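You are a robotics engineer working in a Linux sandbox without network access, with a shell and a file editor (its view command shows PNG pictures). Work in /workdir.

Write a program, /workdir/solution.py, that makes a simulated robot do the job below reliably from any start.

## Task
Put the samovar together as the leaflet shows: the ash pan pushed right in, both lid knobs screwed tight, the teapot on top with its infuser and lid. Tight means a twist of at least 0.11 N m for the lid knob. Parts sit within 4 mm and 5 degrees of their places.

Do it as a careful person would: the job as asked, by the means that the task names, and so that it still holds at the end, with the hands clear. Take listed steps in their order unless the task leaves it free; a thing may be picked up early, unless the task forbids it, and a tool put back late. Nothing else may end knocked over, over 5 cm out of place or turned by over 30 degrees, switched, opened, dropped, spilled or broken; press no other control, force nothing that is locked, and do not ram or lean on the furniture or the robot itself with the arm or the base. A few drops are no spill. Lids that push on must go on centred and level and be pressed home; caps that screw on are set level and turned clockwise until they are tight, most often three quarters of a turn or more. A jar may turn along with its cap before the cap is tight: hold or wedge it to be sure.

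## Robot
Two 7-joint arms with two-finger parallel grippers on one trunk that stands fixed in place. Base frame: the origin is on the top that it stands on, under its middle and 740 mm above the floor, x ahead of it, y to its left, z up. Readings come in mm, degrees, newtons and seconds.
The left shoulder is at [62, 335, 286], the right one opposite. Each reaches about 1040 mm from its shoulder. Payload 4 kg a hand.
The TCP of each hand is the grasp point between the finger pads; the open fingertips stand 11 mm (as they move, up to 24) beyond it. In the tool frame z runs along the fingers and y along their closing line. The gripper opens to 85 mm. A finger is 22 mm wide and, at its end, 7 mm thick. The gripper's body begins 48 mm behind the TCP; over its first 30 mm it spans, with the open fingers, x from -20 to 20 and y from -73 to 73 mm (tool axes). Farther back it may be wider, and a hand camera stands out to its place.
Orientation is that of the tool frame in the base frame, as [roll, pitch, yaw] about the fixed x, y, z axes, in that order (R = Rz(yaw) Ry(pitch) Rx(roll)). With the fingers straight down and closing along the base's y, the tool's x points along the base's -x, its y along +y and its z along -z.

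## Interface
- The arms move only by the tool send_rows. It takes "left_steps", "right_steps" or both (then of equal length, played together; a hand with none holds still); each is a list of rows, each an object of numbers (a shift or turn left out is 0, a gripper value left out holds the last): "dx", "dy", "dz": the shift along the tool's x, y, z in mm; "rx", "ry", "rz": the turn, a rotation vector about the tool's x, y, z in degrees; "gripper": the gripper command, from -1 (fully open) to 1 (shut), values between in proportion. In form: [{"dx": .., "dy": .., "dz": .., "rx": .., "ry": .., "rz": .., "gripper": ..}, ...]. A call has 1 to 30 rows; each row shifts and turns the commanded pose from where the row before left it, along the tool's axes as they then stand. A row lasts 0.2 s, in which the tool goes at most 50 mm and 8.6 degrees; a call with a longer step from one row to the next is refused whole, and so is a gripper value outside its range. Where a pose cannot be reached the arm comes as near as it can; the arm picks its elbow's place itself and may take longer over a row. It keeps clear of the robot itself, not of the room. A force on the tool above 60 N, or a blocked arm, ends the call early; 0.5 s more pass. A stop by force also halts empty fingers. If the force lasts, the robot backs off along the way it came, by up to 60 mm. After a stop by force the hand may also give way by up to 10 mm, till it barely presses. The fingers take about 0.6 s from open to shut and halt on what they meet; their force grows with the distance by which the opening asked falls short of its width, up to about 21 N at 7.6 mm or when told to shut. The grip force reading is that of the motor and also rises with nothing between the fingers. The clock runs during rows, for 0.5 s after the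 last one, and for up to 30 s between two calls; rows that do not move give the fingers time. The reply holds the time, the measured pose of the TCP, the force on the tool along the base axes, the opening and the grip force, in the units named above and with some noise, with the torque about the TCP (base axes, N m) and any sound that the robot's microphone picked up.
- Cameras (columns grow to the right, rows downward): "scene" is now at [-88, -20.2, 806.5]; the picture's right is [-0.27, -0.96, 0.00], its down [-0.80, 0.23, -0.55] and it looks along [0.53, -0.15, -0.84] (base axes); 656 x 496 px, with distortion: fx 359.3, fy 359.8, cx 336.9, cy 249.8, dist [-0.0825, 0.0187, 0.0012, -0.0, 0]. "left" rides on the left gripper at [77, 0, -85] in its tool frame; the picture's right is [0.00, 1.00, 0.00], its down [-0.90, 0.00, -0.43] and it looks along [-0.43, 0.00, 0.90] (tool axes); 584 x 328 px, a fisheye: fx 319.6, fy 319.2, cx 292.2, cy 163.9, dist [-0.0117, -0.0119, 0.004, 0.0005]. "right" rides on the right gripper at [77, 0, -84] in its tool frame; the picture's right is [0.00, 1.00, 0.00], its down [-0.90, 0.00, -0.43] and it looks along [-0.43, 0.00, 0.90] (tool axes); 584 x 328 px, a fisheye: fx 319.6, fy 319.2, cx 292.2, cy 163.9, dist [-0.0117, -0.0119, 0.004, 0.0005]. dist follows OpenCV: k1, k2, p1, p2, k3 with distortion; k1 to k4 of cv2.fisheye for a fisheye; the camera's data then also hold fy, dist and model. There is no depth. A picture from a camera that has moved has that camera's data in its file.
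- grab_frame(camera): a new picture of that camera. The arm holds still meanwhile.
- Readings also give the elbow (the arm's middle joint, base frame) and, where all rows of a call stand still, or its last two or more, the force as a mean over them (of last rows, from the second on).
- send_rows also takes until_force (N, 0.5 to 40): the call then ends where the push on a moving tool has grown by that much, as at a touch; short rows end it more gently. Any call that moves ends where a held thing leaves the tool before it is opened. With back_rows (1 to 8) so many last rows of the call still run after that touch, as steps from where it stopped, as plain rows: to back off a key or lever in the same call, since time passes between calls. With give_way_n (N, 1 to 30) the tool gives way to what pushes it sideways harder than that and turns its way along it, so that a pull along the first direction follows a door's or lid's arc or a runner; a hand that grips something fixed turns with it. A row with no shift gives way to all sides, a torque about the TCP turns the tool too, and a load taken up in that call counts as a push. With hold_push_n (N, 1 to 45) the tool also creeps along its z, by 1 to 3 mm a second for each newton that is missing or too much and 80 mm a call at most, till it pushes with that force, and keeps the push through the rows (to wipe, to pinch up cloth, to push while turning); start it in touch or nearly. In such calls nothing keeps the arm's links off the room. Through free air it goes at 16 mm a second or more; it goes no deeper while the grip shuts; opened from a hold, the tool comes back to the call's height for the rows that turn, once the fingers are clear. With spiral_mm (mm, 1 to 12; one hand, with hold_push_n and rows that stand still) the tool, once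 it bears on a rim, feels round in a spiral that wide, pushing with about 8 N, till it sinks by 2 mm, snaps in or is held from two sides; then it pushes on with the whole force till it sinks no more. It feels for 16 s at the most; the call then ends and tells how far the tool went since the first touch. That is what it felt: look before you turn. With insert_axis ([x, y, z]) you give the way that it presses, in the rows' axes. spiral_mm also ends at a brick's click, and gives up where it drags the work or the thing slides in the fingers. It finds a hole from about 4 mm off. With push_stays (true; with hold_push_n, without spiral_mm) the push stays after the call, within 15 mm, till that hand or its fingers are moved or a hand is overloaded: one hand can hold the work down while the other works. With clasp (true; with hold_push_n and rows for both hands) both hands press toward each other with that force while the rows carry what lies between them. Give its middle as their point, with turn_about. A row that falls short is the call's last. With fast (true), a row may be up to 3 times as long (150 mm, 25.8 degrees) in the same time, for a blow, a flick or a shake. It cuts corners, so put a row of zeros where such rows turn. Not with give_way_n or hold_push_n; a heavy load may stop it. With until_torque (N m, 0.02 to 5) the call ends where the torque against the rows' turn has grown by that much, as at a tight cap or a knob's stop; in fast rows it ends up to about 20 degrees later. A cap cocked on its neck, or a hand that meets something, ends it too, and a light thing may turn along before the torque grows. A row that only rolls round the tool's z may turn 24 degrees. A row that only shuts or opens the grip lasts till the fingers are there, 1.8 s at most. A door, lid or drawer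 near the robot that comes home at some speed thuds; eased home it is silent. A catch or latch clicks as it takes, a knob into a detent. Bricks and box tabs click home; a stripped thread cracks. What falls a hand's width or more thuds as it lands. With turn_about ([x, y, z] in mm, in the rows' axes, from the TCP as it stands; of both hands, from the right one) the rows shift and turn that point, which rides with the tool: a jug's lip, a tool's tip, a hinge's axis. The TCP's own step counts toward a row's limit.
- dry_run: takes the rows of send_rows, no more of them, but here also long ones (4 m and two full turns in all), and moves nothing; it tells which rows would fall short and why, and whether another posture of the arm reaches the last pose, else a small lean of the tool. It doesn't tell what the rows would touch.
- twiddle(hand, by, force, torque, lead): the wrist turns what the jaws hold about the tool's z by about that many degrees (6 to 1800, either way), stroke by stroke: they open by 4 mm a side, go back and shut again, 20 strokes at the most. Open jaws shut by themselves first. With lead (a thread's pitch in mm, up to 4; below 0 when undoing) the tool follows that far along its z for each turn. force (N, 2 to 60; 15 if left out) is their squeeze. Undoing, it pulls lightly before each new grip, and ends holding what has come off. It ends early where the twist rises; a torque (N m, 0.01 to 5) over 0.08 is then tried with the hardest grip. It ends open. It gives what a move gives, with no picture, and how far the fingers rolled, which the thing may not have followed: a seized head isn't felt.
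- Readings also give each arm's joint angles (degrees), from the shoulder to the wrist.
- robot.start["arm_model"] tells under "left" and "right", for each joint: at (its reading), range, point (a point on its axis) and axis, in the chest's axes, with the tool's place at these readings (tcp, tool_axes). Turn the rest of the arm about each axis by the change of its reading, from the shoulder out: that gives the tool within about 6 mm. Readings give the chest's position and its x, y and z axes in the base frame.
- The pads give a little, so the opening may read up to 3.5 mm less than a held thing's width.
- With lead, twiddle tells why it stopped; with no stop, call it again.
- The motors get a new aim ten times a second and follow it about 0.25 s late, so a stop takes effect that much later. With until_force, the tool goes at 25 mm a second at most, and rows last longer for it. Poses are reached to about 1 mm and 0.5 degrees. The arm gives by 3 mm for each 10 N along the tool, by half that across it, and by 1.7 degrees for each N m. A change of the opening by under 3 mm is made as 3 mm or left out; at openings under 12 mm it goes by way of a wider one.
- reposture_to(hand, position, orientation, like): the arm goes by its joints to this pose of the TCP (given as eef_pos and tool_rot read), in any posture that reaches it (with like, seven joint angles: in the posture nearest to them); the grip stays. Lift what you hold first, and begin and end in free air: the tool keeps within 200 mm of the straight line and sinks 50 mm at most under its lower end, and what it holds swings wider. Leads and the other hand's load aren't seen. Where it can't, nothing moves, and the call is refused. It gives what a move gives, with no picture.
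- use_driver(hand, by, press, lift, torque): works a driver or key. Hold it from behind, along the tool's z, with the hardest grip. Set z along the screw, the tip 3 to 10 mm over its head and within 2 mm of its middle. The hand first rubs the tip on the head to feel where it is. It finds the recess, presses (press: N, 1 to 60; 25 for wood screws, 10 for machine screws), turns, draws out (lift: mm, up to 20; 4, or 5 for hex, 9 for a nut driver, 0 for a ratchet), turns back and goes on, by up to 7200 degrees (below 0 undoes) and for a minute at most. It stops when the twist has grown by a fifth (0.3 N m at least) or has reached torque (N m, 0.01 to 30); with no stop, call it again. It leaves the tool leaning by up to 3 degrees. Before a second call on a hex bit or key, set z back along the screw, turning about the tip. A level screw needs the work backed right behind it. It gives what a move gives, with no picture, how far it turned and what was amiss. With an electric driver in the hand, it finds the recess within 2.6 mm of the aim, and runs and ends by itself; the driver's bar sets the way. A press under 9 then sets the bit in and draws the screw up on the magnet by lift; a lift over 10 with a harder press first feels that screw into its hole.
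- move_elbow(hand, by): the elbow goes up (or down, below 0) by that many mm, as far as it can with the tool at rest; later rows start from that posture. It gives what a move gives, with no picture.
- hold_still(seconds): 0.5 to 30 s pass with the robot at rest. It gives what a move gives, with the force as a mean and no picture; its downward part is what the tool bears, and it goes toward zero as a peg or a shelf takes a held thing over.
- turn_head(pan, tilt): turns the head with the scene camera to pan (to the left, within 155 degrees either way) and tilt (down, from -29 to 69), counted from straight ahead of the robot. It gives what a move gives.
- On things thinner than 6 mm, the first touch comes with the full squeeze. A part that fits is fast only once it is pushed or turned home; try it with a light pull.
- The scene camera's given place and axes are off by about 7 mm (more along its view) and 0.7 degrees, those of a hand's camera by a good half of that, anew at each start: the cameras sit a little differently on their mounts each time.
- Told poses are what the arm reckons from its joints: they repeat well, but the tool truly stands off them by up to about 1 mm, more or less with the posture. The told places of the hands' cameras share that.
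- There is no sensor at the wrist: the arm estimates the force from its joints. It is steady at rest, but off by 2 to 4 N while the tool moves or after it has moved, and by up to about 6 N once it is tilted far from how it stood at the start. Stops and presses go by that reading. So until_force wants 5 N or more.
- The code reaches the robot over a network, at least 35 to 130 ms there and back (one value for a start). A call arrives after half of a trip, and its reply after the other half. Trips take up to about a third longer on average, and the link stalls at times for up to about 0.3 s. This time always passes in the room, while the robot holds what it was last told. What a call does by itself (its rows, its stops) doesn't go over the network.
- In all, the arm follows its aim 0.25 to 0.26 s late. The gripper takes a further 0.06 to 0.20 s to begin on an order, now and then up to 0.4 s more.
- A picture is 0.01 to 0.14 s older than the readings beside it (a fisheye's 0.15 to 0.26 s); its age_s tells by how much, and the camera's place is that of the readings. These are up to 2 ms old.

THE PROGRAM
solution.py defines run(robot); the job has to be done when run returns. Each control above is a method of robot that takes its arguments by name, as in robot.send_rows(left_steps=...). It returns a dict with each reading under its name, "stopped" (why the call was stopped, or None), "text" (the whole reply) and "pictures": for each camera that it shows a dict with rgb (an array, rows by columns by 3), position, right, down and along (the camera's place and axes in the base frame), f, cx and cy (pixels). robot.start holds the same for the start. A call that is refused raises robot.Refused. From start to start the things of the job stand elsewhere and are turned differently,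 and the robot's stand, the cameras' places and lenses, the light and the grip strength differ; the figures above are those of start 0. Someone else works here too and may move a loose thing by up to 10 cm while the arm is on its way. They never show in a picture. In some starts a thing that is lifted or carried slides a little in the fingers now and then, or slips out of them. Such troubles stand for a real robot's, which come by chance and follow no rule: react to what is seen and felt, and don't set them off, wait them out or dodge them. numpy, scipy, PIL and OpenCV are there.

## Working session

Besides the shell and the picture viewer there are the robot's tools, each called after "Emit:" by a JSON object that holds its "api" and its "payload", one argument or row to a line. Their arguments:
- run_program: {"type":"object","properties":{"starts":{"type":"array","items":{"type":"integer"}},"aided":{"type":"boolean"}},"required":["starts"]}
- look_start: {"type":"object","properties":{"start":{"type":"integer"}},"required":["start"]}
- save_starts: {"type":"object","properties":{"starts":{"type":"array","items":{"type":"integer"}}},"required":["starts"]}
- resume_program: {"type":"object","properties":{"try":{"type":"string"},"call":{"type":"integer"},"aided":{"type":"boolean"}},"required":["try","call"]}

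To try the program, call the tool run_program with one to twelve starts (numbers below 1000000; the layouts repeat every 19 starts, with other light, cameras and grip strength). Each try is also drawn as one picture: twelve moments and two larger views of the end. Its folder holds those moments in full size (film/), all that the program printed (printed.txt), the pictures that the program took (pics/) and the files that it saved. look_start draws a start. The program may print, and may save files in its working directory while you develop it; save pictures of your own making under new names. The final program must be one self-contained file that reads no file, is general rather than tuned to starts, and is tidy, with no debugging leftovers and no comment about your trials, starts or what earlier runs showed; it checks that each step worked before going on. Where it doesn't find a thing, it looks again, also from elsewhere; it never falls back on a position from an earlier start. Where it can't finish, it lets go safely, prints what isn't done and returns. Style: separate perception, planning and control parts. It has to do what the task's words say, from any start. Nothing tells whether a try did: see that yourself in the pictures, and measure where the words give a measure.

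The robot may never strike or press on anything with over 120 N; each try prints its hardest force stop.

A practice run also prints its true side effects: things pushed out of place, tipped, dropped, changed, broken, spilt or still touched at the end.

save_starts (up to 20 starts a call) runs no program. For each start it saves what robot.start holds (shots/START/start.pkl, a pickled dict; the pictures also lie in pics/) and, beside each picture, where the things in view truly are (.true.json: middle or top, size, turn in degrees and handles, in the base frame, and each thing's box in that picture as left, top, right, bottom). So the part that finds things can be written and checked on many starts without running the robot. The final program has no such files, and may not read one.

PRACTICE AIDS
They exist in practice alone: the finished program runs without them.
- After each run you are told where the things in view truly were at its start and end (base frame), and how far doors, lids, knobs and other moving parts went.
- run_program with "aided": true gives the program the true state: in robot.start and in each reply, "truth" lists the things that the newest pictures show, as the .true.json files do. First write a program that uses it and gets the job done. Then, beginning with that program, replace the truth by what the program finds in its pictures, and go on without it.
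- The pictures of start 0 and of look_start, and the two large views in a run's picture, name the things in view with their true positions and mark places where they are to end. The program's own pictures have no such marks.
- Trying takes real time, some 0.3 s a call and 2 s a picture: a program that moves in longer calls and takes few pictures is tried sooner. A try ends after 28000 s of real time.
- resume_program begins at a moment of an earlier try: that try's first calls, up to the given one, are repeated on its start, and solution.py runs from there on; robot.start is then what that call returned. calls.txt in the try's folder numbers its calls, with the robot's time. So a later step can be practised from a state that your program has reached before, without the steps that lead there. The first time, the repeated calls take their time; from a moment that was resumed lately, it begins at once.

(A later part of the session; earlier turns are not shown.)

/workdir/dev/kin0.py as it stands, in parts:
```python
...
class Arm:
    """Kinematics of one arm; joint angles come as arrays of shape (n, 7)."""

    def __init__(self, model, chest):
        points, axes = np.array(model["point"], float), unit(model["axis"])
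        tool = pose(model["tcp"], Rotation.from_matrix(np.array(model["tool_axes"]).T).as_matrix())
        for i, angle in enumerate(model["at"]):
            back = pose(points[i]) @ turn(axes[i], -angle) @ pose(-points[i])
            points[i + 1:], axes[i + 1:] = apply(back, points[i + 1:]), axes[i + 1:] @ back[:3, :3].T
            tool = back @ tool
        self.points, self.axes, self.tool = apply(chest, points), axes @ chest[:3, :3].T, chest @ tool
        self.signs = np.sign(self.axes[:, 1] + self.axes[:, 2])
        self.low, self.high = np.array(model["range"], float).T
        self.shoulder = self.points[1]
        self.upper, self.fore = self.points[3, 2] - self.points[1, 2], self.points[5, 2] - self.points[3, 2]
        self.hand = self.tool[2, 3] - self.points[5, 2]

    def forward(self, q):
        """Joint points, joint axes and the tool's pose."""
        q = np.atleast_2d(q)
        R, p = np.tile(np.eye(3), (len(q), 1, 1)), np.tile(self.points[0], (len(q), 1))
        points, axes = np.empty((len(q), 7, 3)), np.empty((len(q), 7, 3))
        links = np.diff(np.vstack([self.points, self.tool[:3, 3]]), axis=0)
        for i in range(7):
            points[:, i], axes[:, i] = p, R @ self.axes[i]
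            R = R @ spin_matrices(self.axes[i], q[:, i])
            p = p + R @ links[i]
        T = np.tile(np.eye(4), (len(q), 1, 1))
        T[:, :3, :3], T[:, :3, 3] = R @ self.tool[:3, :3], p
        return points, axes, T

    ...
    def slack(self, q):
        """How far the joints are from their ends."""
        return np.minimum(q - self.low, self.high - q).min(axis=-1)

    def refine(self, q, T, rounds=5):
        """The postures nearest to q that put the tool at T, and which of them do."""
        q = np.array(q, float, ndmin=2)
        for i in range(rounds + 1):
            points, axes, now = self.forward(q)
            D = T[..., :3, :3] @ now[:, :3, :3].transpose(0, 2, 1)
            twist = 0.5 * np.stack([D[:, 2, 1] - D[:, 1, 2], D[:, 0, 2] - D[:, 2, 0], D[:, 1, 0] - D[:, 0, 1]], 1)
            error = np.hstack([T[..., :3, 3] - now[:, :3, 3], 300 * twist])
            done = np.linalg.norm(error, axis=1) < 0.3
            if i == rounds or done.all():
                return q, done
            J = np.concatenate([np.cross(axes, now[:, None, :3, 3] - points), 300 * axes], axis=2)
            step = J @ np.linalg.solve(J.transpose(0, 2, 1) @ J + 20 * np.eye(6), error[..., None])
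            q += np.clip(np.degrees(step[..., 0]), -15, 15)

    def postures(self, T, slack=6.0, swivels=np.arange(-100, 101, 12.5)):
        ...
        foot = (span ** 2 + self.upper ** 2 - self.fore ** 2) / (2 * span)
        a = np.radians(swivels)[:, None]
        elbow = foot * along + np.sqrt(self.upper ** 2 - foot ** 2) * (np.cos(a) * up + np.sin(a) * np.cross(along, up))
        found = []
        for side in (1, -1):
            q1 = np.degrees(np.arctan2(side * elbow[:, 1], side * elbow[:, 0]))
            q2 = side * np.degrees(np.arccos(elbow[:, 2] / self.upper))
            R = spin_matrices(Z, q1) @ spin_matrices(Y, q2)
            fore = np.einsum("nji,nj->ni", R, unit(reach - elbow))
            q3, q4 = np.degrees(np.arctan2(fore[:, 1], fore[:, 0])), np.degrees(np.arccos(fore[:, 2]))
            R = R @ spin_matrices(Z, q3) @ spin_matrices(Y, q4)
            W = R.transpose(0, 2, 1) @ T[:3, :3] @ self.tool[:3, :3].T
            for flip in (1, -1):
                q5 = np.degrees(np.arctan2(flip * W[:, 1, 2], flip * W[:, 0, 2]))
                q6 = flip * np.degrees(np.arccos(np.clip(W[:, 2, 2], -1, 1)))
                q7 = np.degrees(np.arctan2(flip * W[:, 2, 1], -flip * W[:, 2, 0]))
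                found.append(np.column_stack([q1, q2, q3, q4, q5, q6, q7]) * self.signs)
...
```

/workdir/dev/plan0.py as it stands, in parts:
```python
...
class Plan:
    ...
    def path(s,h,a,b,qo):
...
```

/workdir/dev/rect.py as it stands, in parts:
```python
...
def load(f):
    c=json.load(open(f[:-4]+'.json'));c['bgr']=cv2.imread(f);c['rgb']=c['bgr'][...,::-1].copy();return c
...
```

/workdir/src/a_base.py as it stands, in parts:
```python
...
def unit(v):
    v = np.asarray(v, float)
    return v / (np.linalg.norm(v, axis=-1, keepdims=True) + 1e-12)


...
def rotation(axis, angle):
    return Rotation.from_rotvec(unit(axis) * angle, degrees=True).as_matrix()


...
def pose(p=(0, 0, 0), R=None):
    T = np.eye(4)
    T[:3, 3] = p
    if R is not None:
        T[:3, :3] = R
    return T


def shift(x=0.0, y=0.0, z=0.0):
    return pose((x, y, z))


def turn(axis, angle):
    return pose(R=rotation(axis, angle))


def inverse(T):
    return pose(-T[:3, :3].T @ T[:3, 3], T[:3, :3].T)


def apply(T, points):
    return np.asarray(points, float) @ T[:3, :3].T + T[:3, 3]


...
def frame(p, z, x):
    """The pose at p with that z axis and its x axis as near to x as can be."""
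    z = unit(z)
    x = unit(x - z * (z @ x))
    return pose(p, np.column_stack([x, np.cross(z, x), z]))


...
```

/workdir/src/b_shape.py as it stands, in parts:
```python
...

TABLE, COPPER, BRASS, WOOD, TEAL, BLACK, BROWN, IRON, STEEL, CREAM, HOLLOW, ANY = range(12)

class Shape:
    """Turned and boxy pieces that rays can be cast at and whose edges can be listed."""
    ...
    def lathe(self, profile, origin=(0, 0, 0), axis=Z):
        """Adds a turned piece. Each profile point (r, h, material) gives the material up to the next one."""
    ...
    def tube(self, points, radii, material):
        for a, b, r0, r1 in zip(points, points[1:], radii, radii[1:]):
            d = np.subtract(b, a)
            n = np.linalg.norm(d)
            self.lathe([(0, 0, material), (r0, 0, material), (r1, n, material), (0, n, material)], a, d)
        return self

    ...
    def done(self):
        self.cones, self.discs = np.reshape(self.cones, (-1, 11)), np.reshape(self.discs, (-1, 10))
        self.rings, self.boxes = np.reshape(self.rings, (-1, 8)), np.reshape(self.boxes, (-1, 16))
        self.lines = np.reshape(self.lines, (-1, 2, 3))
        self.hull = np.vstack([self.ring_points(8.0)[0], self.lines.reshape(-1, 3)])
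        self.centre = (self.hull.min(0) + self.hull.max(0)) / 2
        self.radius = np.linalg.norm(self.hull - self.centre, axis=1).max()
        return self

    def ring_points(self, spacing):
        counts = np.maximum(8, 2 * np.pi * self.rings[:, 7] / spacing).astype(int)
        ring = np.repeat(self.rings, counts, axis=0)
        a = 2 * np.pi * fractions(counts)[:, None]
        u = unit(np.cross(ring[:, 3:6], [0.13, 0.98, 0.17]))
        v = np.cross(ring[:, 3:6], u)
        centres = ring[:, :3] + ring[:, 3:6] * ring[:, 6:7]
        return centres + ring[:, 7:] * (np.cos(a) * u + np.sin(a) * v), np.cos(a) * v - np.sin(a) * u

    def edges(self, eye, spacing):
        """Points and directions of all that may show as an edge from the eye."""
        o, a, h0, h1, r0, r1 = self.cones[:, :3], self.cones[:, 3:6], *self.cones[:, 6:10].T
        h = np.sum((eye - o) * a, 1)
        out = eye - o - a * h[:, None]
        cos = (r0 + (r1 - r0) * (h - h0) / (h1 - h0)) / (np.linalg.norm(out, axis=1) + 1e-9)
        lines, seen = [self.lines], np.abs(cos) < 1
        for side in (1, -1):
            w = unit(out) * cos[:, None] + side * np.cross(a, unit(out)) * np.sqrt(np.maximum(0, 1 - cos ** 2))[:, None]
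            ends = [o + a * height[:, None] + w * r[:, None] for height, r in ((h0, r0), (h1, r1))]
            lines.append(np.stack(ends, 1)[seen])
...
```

View /workdir/pics/a.png

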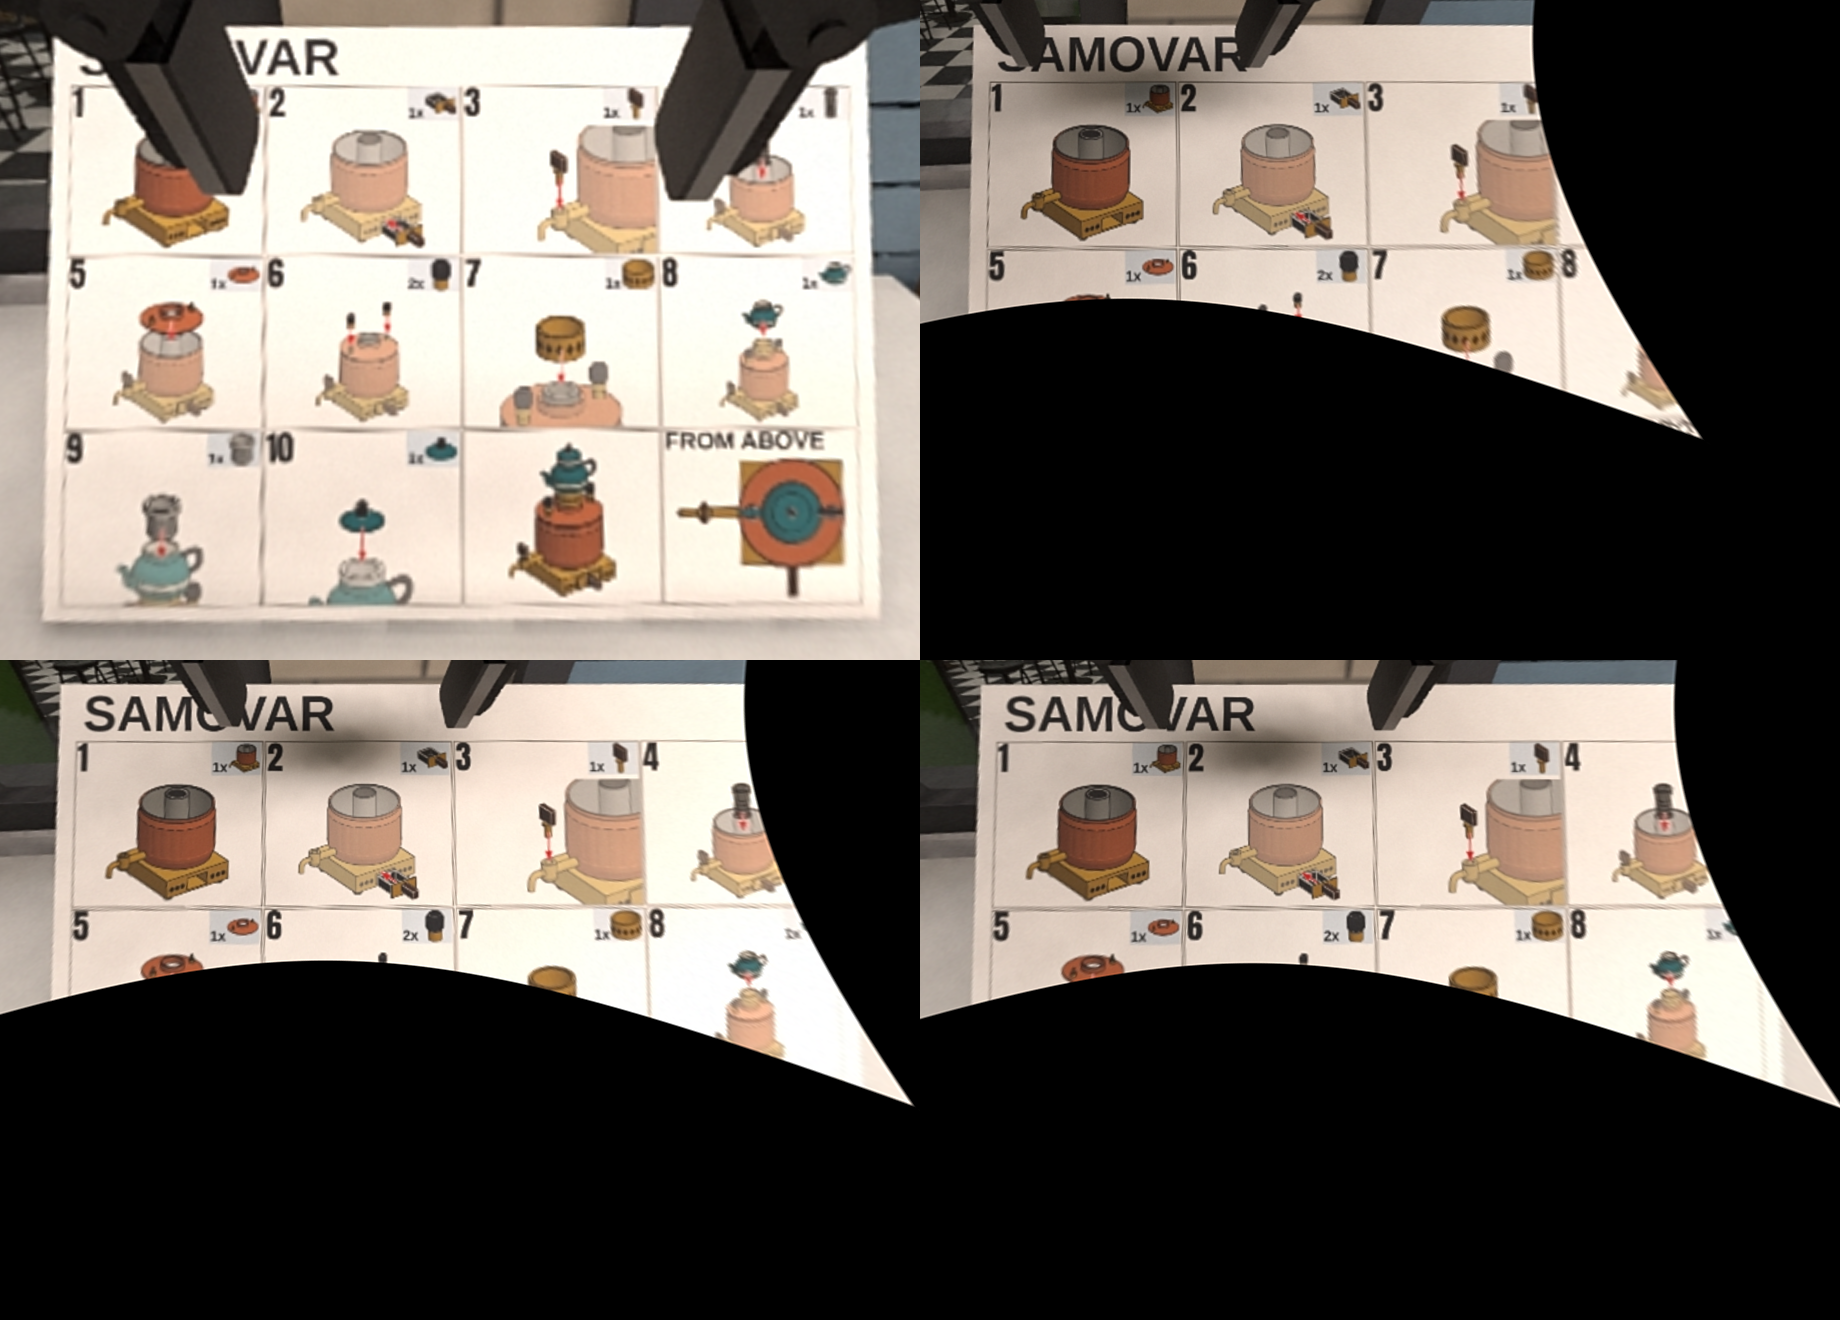

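```bash
cd /workdir; python - <<'E'
s=open('src/b_shape.py').read()
s=s.replace('''        self.radius = np.linalg.norm(self.hull - self.centre, axis=1).max()
        return self
''','''        self.radius = np.linalg.norm(self.hull - self.centre, axis=1).max()
        skin = np.vstack([self.hull, self.edges(self.centre + 1.0, 8.0)[0]])
        self.skin = skin[np.unique(np.round(skin / 9.0), axis=0, return_index=True)[1]]
        return self

    def distance(self, points):
        """How far the points lie outside; hollows count as solid."""
        d = np.full(len(points), np.inf)
        cones = self.cones[self.cones[:, 7] > self.cones[:, 6]]
        if len(cones):
            o, a, h0, h1, r0, r1 = cones[:, :3], cones[:, 3:6], *cones[:, 6:10].T
            h = points @ a.T - np.sum(o * a, 1)
            r = np.sqrt(np.abs(np.sum(points ** 2, 1)[:, None] - 2 * points @ o.T + np.sum(o * o, 1) - h ** 2))
            h, r, dh, dr = h - h0, r - r0, h1 - h0, r1 - r0
            t = np.clip((r * dr + h * dh) / (dr ** 2 + dh ** 2), 0, 1)
            side, end = np.hypot(r - t * dr, h - t * dh), np.maximum(-h, h - dh)
            d = np.where(r < dr * np.clip(h / dh, 0, 1), np.maximum(end, -side), side).min(1)
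        for box in self.boxes:
            out = np.abs((points - box[:3]) @ box[3:12].reshape(3, 3)) - box[12:15]
            d = np.minimum(d, np.linalg.norm(np.maximum(out, 0), axis=1) + np.minimum(out.max(1), 0))
        return d
''')
s=s.replace("TABLE, COPPER, BRASS, WOOD, TEAL, BLACK, BROWN, IRON, STEEL, CREAM, HOLLOW, ANY = range(12)","TABLE, COPPER, BRASS, WOOD, TEAL, BLACK, BROWN, IRON, STEEL, CREAM, HOLLOW, ANY = range(12)")
open('src/b_shape.py','w').write(s)
E
cat > src/c_parts.py <<'E'
from b_shape import *  # DEV


def boiler_shape():
    s = Shape()
    s.box((-70, -70, 8.4), (-23, 70, 44.7), BRASS).box((23, -70, 8.4), (70, 70, 44.7), BRASS)
    s.box((-70, -70, 8.4), (70, 70, 15), BRASS).box((-70, -70, 43), (70, 70, 44.7), BRASS)
    s.box((-23, -69.8, 15), (23, 69, 43), HOLLOW).box((-70, 69, 8.4), (70, 70, 44.7), BRASS)
    s.lathe([(60, 44.7, COPPER), (65.5, 55.9, COPPER), (72.3, 74.5, COPPER), (72.5, 142, COPPER), (69, 162, COPPER),
             (67, 162, IRON), (67, 70, IRON), (56.5, 56, STEEL), (22.6, 56, STEEL), (22.6, 180, STEEL),
             (20.3, 180, HOLLOW), (20.3, 60, HOLLOW), (0, 60, HOLLOW)])
    s.tube([(-65, 0, 76), (-120, 0, 76)], [6.8, 6.8], BRASS)
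    s.lathe([(0, 64, BRASS), (11, 64, BRASS), (11, 89.3, BRASS), (5.5, 89.3, HOLLOW), (5.5, 83.5, HOLLOW),
             (0, 83.5, HOLLOW)], (-120, 0, 0))
    return s.tube([(-120, 0, 76), (-146.8, 0, 75.7), (-150.5, 0, 68.4), (-152, 0, 54)], [5] * 4, BRASS)


def pan_shape():
    s = Shape().box((-22, 0, 0.3), (22, 58, 2.3), BLACK).box((-19.7, 58, 1.8), (19.7, 62.8, 19.3), BLACK)
    for low, high in ((-22, 0), (-19, 58)), ((19, 0), (22, 58)), ((-22, 55), (22, 58)), ((-22, 0), (22, 3)):
        s.box((*low, 0.3), (*high, 21.7), BLACK)
    return s.box((-29, -2, 0), (29, 0, 27.6), BRASS).box((-7, -42.5, 8.8), (7, -2, 21), BROWN)


def handle_shape():
    s = Shape().lathe([(0, 0, BRASS), (4.4, 0, BRASS), (4.8, 2, BRASS), (4.8, 20, BRASS), (8, 20, BRASS),
                       (8, 23, BRASS), (0, 23, BRASS)])
    return s.box((-3.6, -14.6, 25.4), (3.6, 14.6, 46.3), BROWN)


def lid_shape():
    s = Shape().lathe([(64, 0, COPPER), (64, 5.9, COPPER), (72, 5.9, COPPER), (72, 8.8, COPPER), (27.6, 15.2, COPPER),
                       (27.6, 29.8, COPPER), (24.1, 29.8, COPPER), (24.1, 14.2, COPPER), (62, 5.9, COPPER),
                       (62, 0, COPPER), (64, 0, COPPER)])
    for x in (-STUD, STUD):
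        s.lathe([(7, 8, BRASS), (7, 19.7, BRASS), (2.7, 19.7, BRASS), (2.7, 31.3, BRASS), (0, 31.3, BRASS)], (x, 0, 0))
    return s


def teapot_shape():
    s = Shape().lathe([(0, 0, TEAL), (24.3, 0, TEAL), (24.3, 4.2, TEAL), (29.5, 4.2, TEAL), (37, 17, CREAM),
                       (39.5, 25, TEAL), (40, 37.8, TEAL), (35.8, 46.2, TEAL), (29.4, 55.2, TEAL), (25.8, 59.8, TEAL),
                       (25.8, 71.5, CREAM), (22, 71.5, ANY), (22, 10, ANY), (0, 10, ANY)])
    s.tube([(-39, 0, 25), (-58, 0, 31.5), (-64, 0, 54.2), (-73, 0, 61.5)], [5] * 4, TEAL)
    return s.tube([(27, 0, 49), (52.5, 0, 52), (61.5, 0, 47), (64.5, 0, 36.6), (59, 0, 23), (35, 0, 20.5)], [4] * 6, BLACK)


def leaflet_shape():
    face, strut = shift(y=-96.5) @ turn(X, 62), shift(y=96.5) @ turn(X, 102)
    return Shape().box((-210, 0, -2), (210, 297, 0), CREAM, face).box((-210, 0, 0), (210, 265, 2), CREAM, strut)


STUD = 55.0
SHAPES = dict(
    boiler=boiler_shape(), pan=pan_shape(), handle=handle_shape(), lid=lid_shape(), teapot=teapot_shape(),
    leaflet=leaflet_shape(),
    insert=Shape().lathe([(0, 0, IRON), (16.9, 0, IRON), (18.1, 2.2, IRON), (18.1, 89.6, IRON), (22.6, 89.6, IRON),
                          (22.6, 100.3, IRON), (21.9, 101.7, IRON), (15, 101.7, HOLLOW), (15, 5, HOLLOW), (0, 5, HOLLOW)]),
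    knob=Shape().lathe([(0, 8, HOLLOW), (3.5, 8, HOLLOW), (3.5, 0, BRASS), (8.4, 0, BRASS), (8.4, 11.4, BLACK),
                        (10.8, 14.6, BLACK), (10.8, 28.4, BLACK), (8.1, 32.8, BLACK), (0, 32.8, BLACK)]),
    ring=Shape().lathe([(24.8, 0, BRASS), (28.8, 0, BRASS), (28.8, 31.9, BRASS), (25.1, 31.9, BRASS), (24.8, 0, BRASS)]),
    infuser=Shape().lathe([(0, 0, STEEL), (17.4, 0, STEEL), (21, 5.5, STEEL), (21, 38.7, STEEL), (25.8, 38.7, STEEL),
                           (25.8, 50.3, STEEL), (19.1, 50.3, IRON), (19.1, 4, STEEL), (0, 4, STEEL)]),
    potlid=Shape().lathe([(0, 0, TEAL), (17, 0, TEAL), (17, 6.5, TEAL), (25.9, 6.5, TEAL), (25.9, 7.8, TEAL),
                          (16.7, 12, TEAL), (7.4, 13.8, BLACK), (7.4, 27.2, BLACK), (5, 30.3, BLACK), (0, 30.3, BLACK)]),
    block=Shape().box((-80, -22, 0), (80, 22, 15.5), WOOD).lathe(
        [(9.8, 15.5, WOOD), (9.8, 30, WOOD), (5.6, 30, BROWN), (5.6, 17, BROWN), (0, 17, BROWN)], (-56, 0, 0)),
    mast=Shape().tube([(0, 0, 0), (0, 0, 42)], [52, 52], ANY).box((-130, -27, 42), (92, 27, 102), ANY)
    .tube([(-15, 0, 100), (-160, 0, 720)], [30, 30], ANY).tube([(-110, 0, 700), (-110, 0, 900)], [90, 90], ANY),
    wall=Shape().box((-1500, 0, 0), (1500, 400, 1500), ANY),
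)
for each in SHAPES.values():
    each.done()

# How often a part looks the same in one turn about its own axis.
ROUND = 24
REPEATS = dict(boiler=1, pan=1, handle=2, insert=ROUND, lid=2, knob=ROUND, ring=ROUND, teapot=1, infuser=ROUND,
               potlid=ROUND, block=1, leaflet=1)

# The ways that a part can rest on the table, as turns about its x and y axes; the first is upright.
RESTS = dict(
    pan=[(0, 0), (180, 0), (0, 90), (0, -90)], handle=[(0, 0), (0, 84)], insert=[(0, 0), (0, 87), (0, 180)],
    lid=[(0, 0), (180, 0)], knob=[(0, 0), (0, 90), (0, 180)], ring=[(0, 0), (0, 90)],
    teapot=[(0, 0), (105, 0), (-105, 0), (180, 0)], infuser=[(0, 0), (0, 82), (0, 180)], potlid=[(0, 0), (0, 133)],
    boiler=[(0, 0)], block=[(0, 0)], leaflet=[(0, 0)],
)


def resting(kind, rest, x=0.0, y=0.0, yaw=0.0, floor=0.0):
    """The pose of a part that rests in that way with its middle over (x, y)."""
    R = rotation(Z, yaw) @ rotation(Y, rest[1]) @ rotation(X, rest[0])
    middle = R @ SHAPES[kind].centre
    return pose((x - middle[0], y - middle[1], floor - (SHAPES[kind].hull @ R[2]).min()), R)


def alike(kind, T):
    """All poses in which the part looks and works as it does at T."""
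    return np.array([T @ turn(Z, 360 * i / REPEATS[kind]) for i in range(REPEATS[kind])])


def finger_tip(opening):
    """How far the fingertips stand beyond the TCP."""
    return np.sqrt(57.0 ** 2 - (opening / 2 - 6.2) ** 2) - 33.0


@dataclass(eq=False)
class Grip:
    T: np.ndarray  # the tool in the part's frame
    width: float
    lean: float  # of the tool from the part's axis
    cost: float

    @property
    def spread(self):
        return min(85.0, self.width + 14)


def grips_at(point, width, holds, headings=(0,), leans=range(-165, 181, 15), cost=0.0):
    """Grips across a point. Each hold says how far from the pads' tips and middles the point lies."""
    found = []
    for yaw, lean, (rank, (depth, aside)) in itertools.product(headings, leans, enumerate(holds)):
        side = np.sign(np.sin(np.radians(2 * lean)).round(6))
        if side or not aside:
            T = pose(point, rotation(Z, yaw)) @ turn(Y, 180 + lean) @ shift(aside * side, 0, depth - finger_tip(width))
            found.append(Grip(T, width, lean, cost + 6 * rank + abs(lean) * (0.5 if lean < 0 else 0.8)))
    return found


GRIPS = dict(
    pan=grips_at((0, -28, 15), 14, [(8, 0), (5, 0)], (90, -90)),
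    handle=grips_at((0, 0, 37), 29.3, [(8, 0), (5, 0)], leans=range(-75, 76, 15)),
    insert=grips_at((0, 0, 96), 45, [(5.5, 0), (3, 0)]),
    lid=grips_at((0, 0, 23.5), 55.3, [(5.5, 0), (3, 0), (3, 4)], range(0, 180, 15), range(-60, 61, 15)),
    knob=grips_at((0, 0, 22), 21.4, [(6, 0), (4, 3)]),
    ring=grips_at((0, 0, 19), 57.6, [(10, 0), (6, 0)]),
    teapot=grips_at((0, 0, 66.5), 51.6, [(5, 0), (3, 0)], range(0, 360, 15), range(-60, 61, 15)),
    infuser=grips_at((0, 0, 45), 51.6, [(5, 0), (3, 0)]),
    potlid=grips_at((0, 0, 22), 14.8, [(6, 0), (3.5, 0), (3, 4)]),
)


@dataclass
class Seat:
    """Where a part belongs, in the frame of the boiler, and how it goes in."""
    name: str
    on: str
    place: tuple
    depth: float
    way: tuple = (0, 0, -1)


SEATS = [
    Seat("pan", "boiler", (0, -70, 15.5), 63, (0, 1, 0)),
    Seat("handle", "boiler", (-120, 0, 69.3), 20),
    Seat("insert", "boiler", (0, 0, 90.4), 90),
    Seat("lid", "boiler", (0, 0, 156.1), 22),
    Seat("knob 1", "lid", (-STUD, 0, 175.8), 12),
    Seat("knob 2", "lid", (STUD, 0, 175.8), 12),
    Seat("ring", "lid", (0, 0, 185.9), 7),
    Seat("teapot", "ring", (0, 0, 213.6), 4.2),
    Seat("infuser", "teapot", (0, 0, 246.4), 39),
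    Seat("potlid", "infuser", (0, 0, 290.2), 6.5),
]


def kind_of(name):
    return name.split()[0]
E
cat > src/d_body.py <<'E'
from c_parts import *  # DEV


def spin_matrices(axis, angles):
    K = np.cross(np.eye(3), axis)
    a = np.radians(angles)[:, None, None]
    return np.eye(3) + np.sin(a) * K + (1 - np.cos(a)) * (K @ K)


def hand_balls(opening):
    """Balls (x, y, z, radius) that cover the gripper and its camera, in the tool's frame."""
    y, tip, knuckle = opening / 2, finger_tip(opening), 60 + opening / 12
    half = [(x, y + dy, tip - 0.5, 0.5) for x in (-10.5, 0, 10.5) for dy in (0.5, 6.5)]
    half += [(x, y + dy, tip - dz, 3.5) for x in (-7.5, 0, 7.5) for dy in (3.5, 9.5) for dz in (9, 17, 25, 33)]
    half += [(x, y + 11, tip - 42, 9) for x in (-7, 7)] + [(x, y + 21, tip - 52, 12) for x in (-8, 8)]
    half += [(x, knuckle - 13, tip - 86, 16) for x in (-7, 7)] + [(0, (y + knuckle) / 2 + 4, tip - 69, 17)]
    half += [(0, 18, -70, 24), (0, 44, -92, 24), (45, 25, -165, 36)]
    middle = [(0, 0, -100, 42), (0, 0, -125, 42), (0, 0, -150, 46), (78, 0, -99, 28), (50, 0, -122, 28)]
    return np.vstack([half, np.multiply(half, (1, -1, 1, 1)), middle])


class Arm:
    """Kinematics of one arm; joint angles come as arrays of shape (n, 7)."""

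    # Balls that cover the links: between which joints, how far along, and the radius.
    LINKS = np.array([(0, 1, -0.6, 55), (0, 1, 0, 52), (0, 1, 0.5, 52), (1, 3, 0, 62), (1, 3, 0.15, 56), (1, 3, 0.3, 54),
                      (1, 3, 0.45, 54), (1, 3, 0.6, 54), (1, 3, 0.75, 56), (1, 3, 0.88, 60), (3, 5, 0, 66),
                      (3, 5, 0.2, 56), (3, 5, 0.4, 50), (3, 5, 0.6, 48), (3, 5, 0.8, 52), (5, 6, 0, 56),
                      (5, 6, 0.35, 52), (5, 6, 0.7, 46), (5, 6, 1, 46), (5, 6, 1.3, 44)])

    def __init__(self, model, chest):
        points, axes = np.array(model["point"], float), unit(model["axis"])
        tool = pose(model["tcp"], Rotation.from_matrix(np.array(model["tool_axes"]).T).as_matrix())
        for i, angle in enumerate(model["at"]):
            back = pose(points[i]) @ turn(axes[i], -angle) @ pose(-points[i])
            points[i + 1:], axes[i + 1:] = apply(back, points[i + 1:]), axes[i + 1:] @ back[:3, :3].T
            tool = back @ tool
        self.points, self.axes, self.tool = apply(chest, points), axes @ chest[:3, :3].T, chest @ tool
        self.signs = np.sign(self.axes[:, 1] + self.axes[:, 2])
        self.low, self.high = np.array(model["range"], float).T
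        self.low[5] = 5.0
        self.shoulder = self.points[1]
        self.upper, self.fore = self.points[3, 2] - self.points[1, 2], self.points[5, 2] - self.points[3, 2]
        self.hand = self.tool[2, 3] - self.points[5, 2]

    def forward(self, q):
        """Joint points, joint axes and the tool's pose."""
        q = np.atleast_2d(q)
        R, p = np.tile(np.eye(3), (len(q), 1, 1)), np.tile(self.points[0], (len(q), 1))
        points, axes = np.empty((len(q), 7, 3)), np.empty((len(q), 7, 3))
        links = np.diff(np.vstack([self.points, self.tool[:3, 3]]), axis=0)
        for i in range(7):
            points[:, i], axes[:, i] = p, R @ self.axes[i]
            R = R @ spin_matrices(self.axes[i], q[:, i])
            p = p + R @ links[i]
        T = np.tile(np.eye(4), (len(q), 1, 1))
        T[:, :3, :3], T[:, :3, 3] = R @ self.tool[:3, :3], p
        return points, axes, T

    def tool_pose(self, q):
        return self.forward(q)[2][0]

    def link_balls(self, q):
        """The middles of the links' balls, and the tool's pose."""
        points, _, T = self.forward(q)
        a, b, s = self.LINKS[:, 0].astype(int), self.LINKS[:, 1].astype(int), self.LINKS[:, 2:3]
        return points[:, a] * (1 - s) + points[:, b] * s, T

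    def balls(self, q, opening):
        """All balls of the arm in one posture."""
        links, T = self.link_balls(q)
        hand = hand_balls(opening)
        return np.vstack([np.c_[links[0], self.LINKS[:, 3]], np.c_[apply(T[0], hand[:, :3]), hand[:, 3]]])

    def slack(self, q):
        """How far the joints are from their ends."""
        return np.minimum(q - self.low, self.high - q).min(axis=-1)

    def reaches(self, T):
        span = np.linalg.norm(T[..., :3, 3] - self.hand * T[..., :3, 2] - self.shoulder, axis=-1)
        return (span > 260) & (span < self.upper + self.fore - 8)

    def refine(self, q, T, rounds=5):
        """The postures nearest to q that put the tool at T, and which of them do."""
        q = np.array(q, float, ndmin=2)
        for i in range(rounds + 1):
            points, axes, now = self.forward(q)
            D = T[..., :3, :3] @ now[:, :3, :3].transpose(0, 2, 1)
            twist = 0.5 * np.stack([D[:, 2, 1] - D[:, 1, 2], D[:, 0, 2] - D[:, 2, 0], D[:, 1, 0] - D[:, 0, 1]], 1)
            error = np.hstack([T[..., :3, 3] - now[:, :3, 3], 300 * twist])
            done = np.linalg.norm(error, axis=1) < 0.3
            if i == rounds or done.all():
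                return q, done
            J = np.concatenate([np.cross(axes, now[:, None, :3, 3] - points), 300 * axes], axis=2)
            step = J @ np.linalg.solve(J.transpose(0, 2, 1) @ J + 20 * np.eye(6), error[..., None])
            q += np.clip(np.degrees(step[..., 0]), -15, 15)

    def postures(self, T):
        """Postures, good to a few mm, that put the tool at T with the elbow in a row of places."""
        if not self.reaches(T):
            return np.empty((0, 7))
        reach = T[:3, 3] - self.hand * T[:3, 2] - self.shoulder
        span = np.linalg.norm(reach)
        along = reach / span
        up = unit(Z - along * along[2] + 1e-6 * X)
        foot = (span ** 2 + self.upper ** 2 - self.fore ** 2) / (2 * span)
        a = np.radians(np.arange(-90, 91, 10))[:, None]
        elbow = foot * along + np.sqrt(self.upper ** 2 - foot ** 2) * (np.cos(a) * up + np.sin(a) * np.cross(along, up))
        side, elbow = np.repeat([1, -1], len(elbow)), np.tile(elbow, (2, 1))
        q1 = np.degrees(np.arctan2(side * elbow[:, 1], side * elbow[:, 0]))
        q2 = side * np.degrees(np.arccos(elbow[:, 2] / self.upper))
        R = spin_matrices(Z, q1) @ spin_matrices(Y, q2)
        fore = np.einsum("nji,nj->ni", R, unit(reach - elbow))
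        q3, q4 = np.degrees(np.arctan2(fore[:, 1], fore[:, 0])), np.degrees(np.arccos(fore[:, 2]))
        R = R @ spin_matrices(Z, q3) @ spin_matrices(Y, q4)
        W = R.transpose(0, 2, 1) @ T[:3, :3] @ self.tool[:3, :3].T
        q5, q7 = np.degrees(np.arctan2(W[:, 1, 2], W[:, 0, 2])), np.degrees(np.arctan2(W[:, 2, 1], -W[:, 2, 0]))
        q = np.column_stack([q1, q2, q3, q4, q5, np.degrees(np.arccos(np.clip(W[:, 2, 2], -1, 1))), q7]) * self.signs
        return q[self.slack(q) > 3]


@dataclass
class World:
    """What is known to stand where."""
    things: dict = field(default_factory=lambda: {"mast": np.eye(4)})
    table: tuple = None  # its pose and its half sizes
    fitted: list = field(default_factory=list)

    def changed(self, **poses):
        """A copy with some things elsewhere, or without those given as None."""
        things = {name: T for name, T in {**self.things, **poses}.items() if T is not None}
        return World(things, self.table, self.fitted)

    def middle(self, name):
        return apply(self.things[name], SHAPES[kind_of(name)].centre)

    def inside_table(self, points):
        T, half = self.table
        return (half - np.abs(apply(inverse(T), points)[..., :2])).min(-1)

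    def room(self, centres, radii, enough=40.0):
        """The least gap between each set of balls and the table or the things on it."""
        points, radii = centres.reshape(-1, 3), np.broadcast_to(radii, centres.shape[:-1]).ravel()
        d = np.minimum(points[:, 2] - radii, enough)
        for name, T in self.things.items():
            shape = SHAPES[kind_of(name)]
            near = np.flatnonzero(np.sum((points - self.middle(name)) ** 2, 1) < (shape.radius + radii + enough) ** 2)
            if len(near):
                d[near] = np.minimum(d[near], shape.distance((points[near] - T[:3, 3]) @ T[:3, :3]) - radii[near])
        return d.reshape(centres.shape[:-1]).min(-1)
E
python - <<'E'
import sys,time,pickle;sys.path[:0]=['/workdir/src']
t=time.time()
from d_body import *
print(time.time()-t,{k:len(v.skin) for k,v in SHAPES.items()},{k:len(v) for k,v in GRIPS.items()})
st=pickle.load(open('/workdir/shots/0/start.pkl','rb'))
a=Arm(st['arm_model']['left'],pose(st['chest position'],np.array(st['chest axes']).T))
print(a.points.round(1),a.axes.round(2),a.signs)
T=a.tool_pose(np.array([20,30,10,80,20,70,30.]))
t=time.time();q=a.postures(T);print(time.time()-t,np.round(q[::3]),np.abs(a.forward(q)[2]-T).max((1,2)).round(1))
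print(GRIPS['knob'][0].T.round(2),[ (g.lean,g.T[:3,3].round(1)) for g in GRIPS['knob'] if g.lean in (0,45,-45)])
E
```

```text
0.8615880012512207 {'boiler': 739, 'pan': 94, 'handle': 24, 'lid': 202, 'teapot': 246, 'leaflet': 334, 'insert': 65, 'knob': 30, 'ring': 47, 'infuser': 86, 'potlid': 49, 'block': 108, 'mast': 504, 'wall': 2176} {'pan': 96, 'handle': 22, 'insert': 48, 'lid': 312, 'knob': 44, 'ring': 48, 'teapot': 432, 'infuser': 48, 'potlid': 68}
[[  60.   330.   157.5]
 [  60.   335.3  285.8]
 [  60.   341.8  496.2]
 [  60.   335.4  706.6]
 [  60.   329.   915. ]
 [  60.   328.8 1020.9]
 [  60.   328.7 1188.4]] [[ 0.  0. -1.]
 [ 0.  1.  0.]
 [ 0.  0.  1.]
 [-0.  1.  0.]
 [ 0. -0.  1.]
 [ 0.  1. -0.]
 [ 0. -0.  1.]] [-1.  1.  1.  1.  1.  1.  1.]
0.0005800724029541016 [[ -23.   57.  -89.   79.   76.  111.   -5.]
 [ -17.   41.  -60.   79.   57.   91.    3.]
 [   4.   31.  -17.   79.   34.   76.   19.]
 [  34.   33.   34.   79.    6.   68.   40.]
 [  50.   46.   71.   79.  -23.   71.   63.]
 [  52.   62.   98.   79.  -48.   84.   81.]
 [ 158.  -52.   99.   79.   69.  104.   -3.]
 [ 168.  -37.  132.   79.   49.   85.    8.]
 [-139.  -37. -132.   79.   -4.   68.   48.]
 [-128.  -52.  -99.   79.  -32.   75.   70.]
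 [-129.  -68.  -75.   79.  -55.   89.   86.]] [11.1 11.1 10.6  9.7  8.2  6.1  5.8  6.6  7.4  8.1  8.3  9.8 11.3 12.6
 13.6 14.4 14.9 19.2 21.4 23.4 25.3 27.1 28.7 27.5 25.9 24.2 22.3 20.4
 18.5 16.5 14.6]
[[ 0.97  0.    0.26 -4.61]
 [ 0.    1.    0.    0.  ]
 [-0.26  0.    0.97  4.79]
 [ 0.    0.    0.    1.  ]] [(-45, array([-12.6,   0. ,  34.6])), (-45, array([-11.9,   0. ,  38.1])), (0, array([-0. ,  0. , 39.8])), (45, array([12.6,  0. , 34.6])), (45, array([11.9,  0. , 38.1]))]
```

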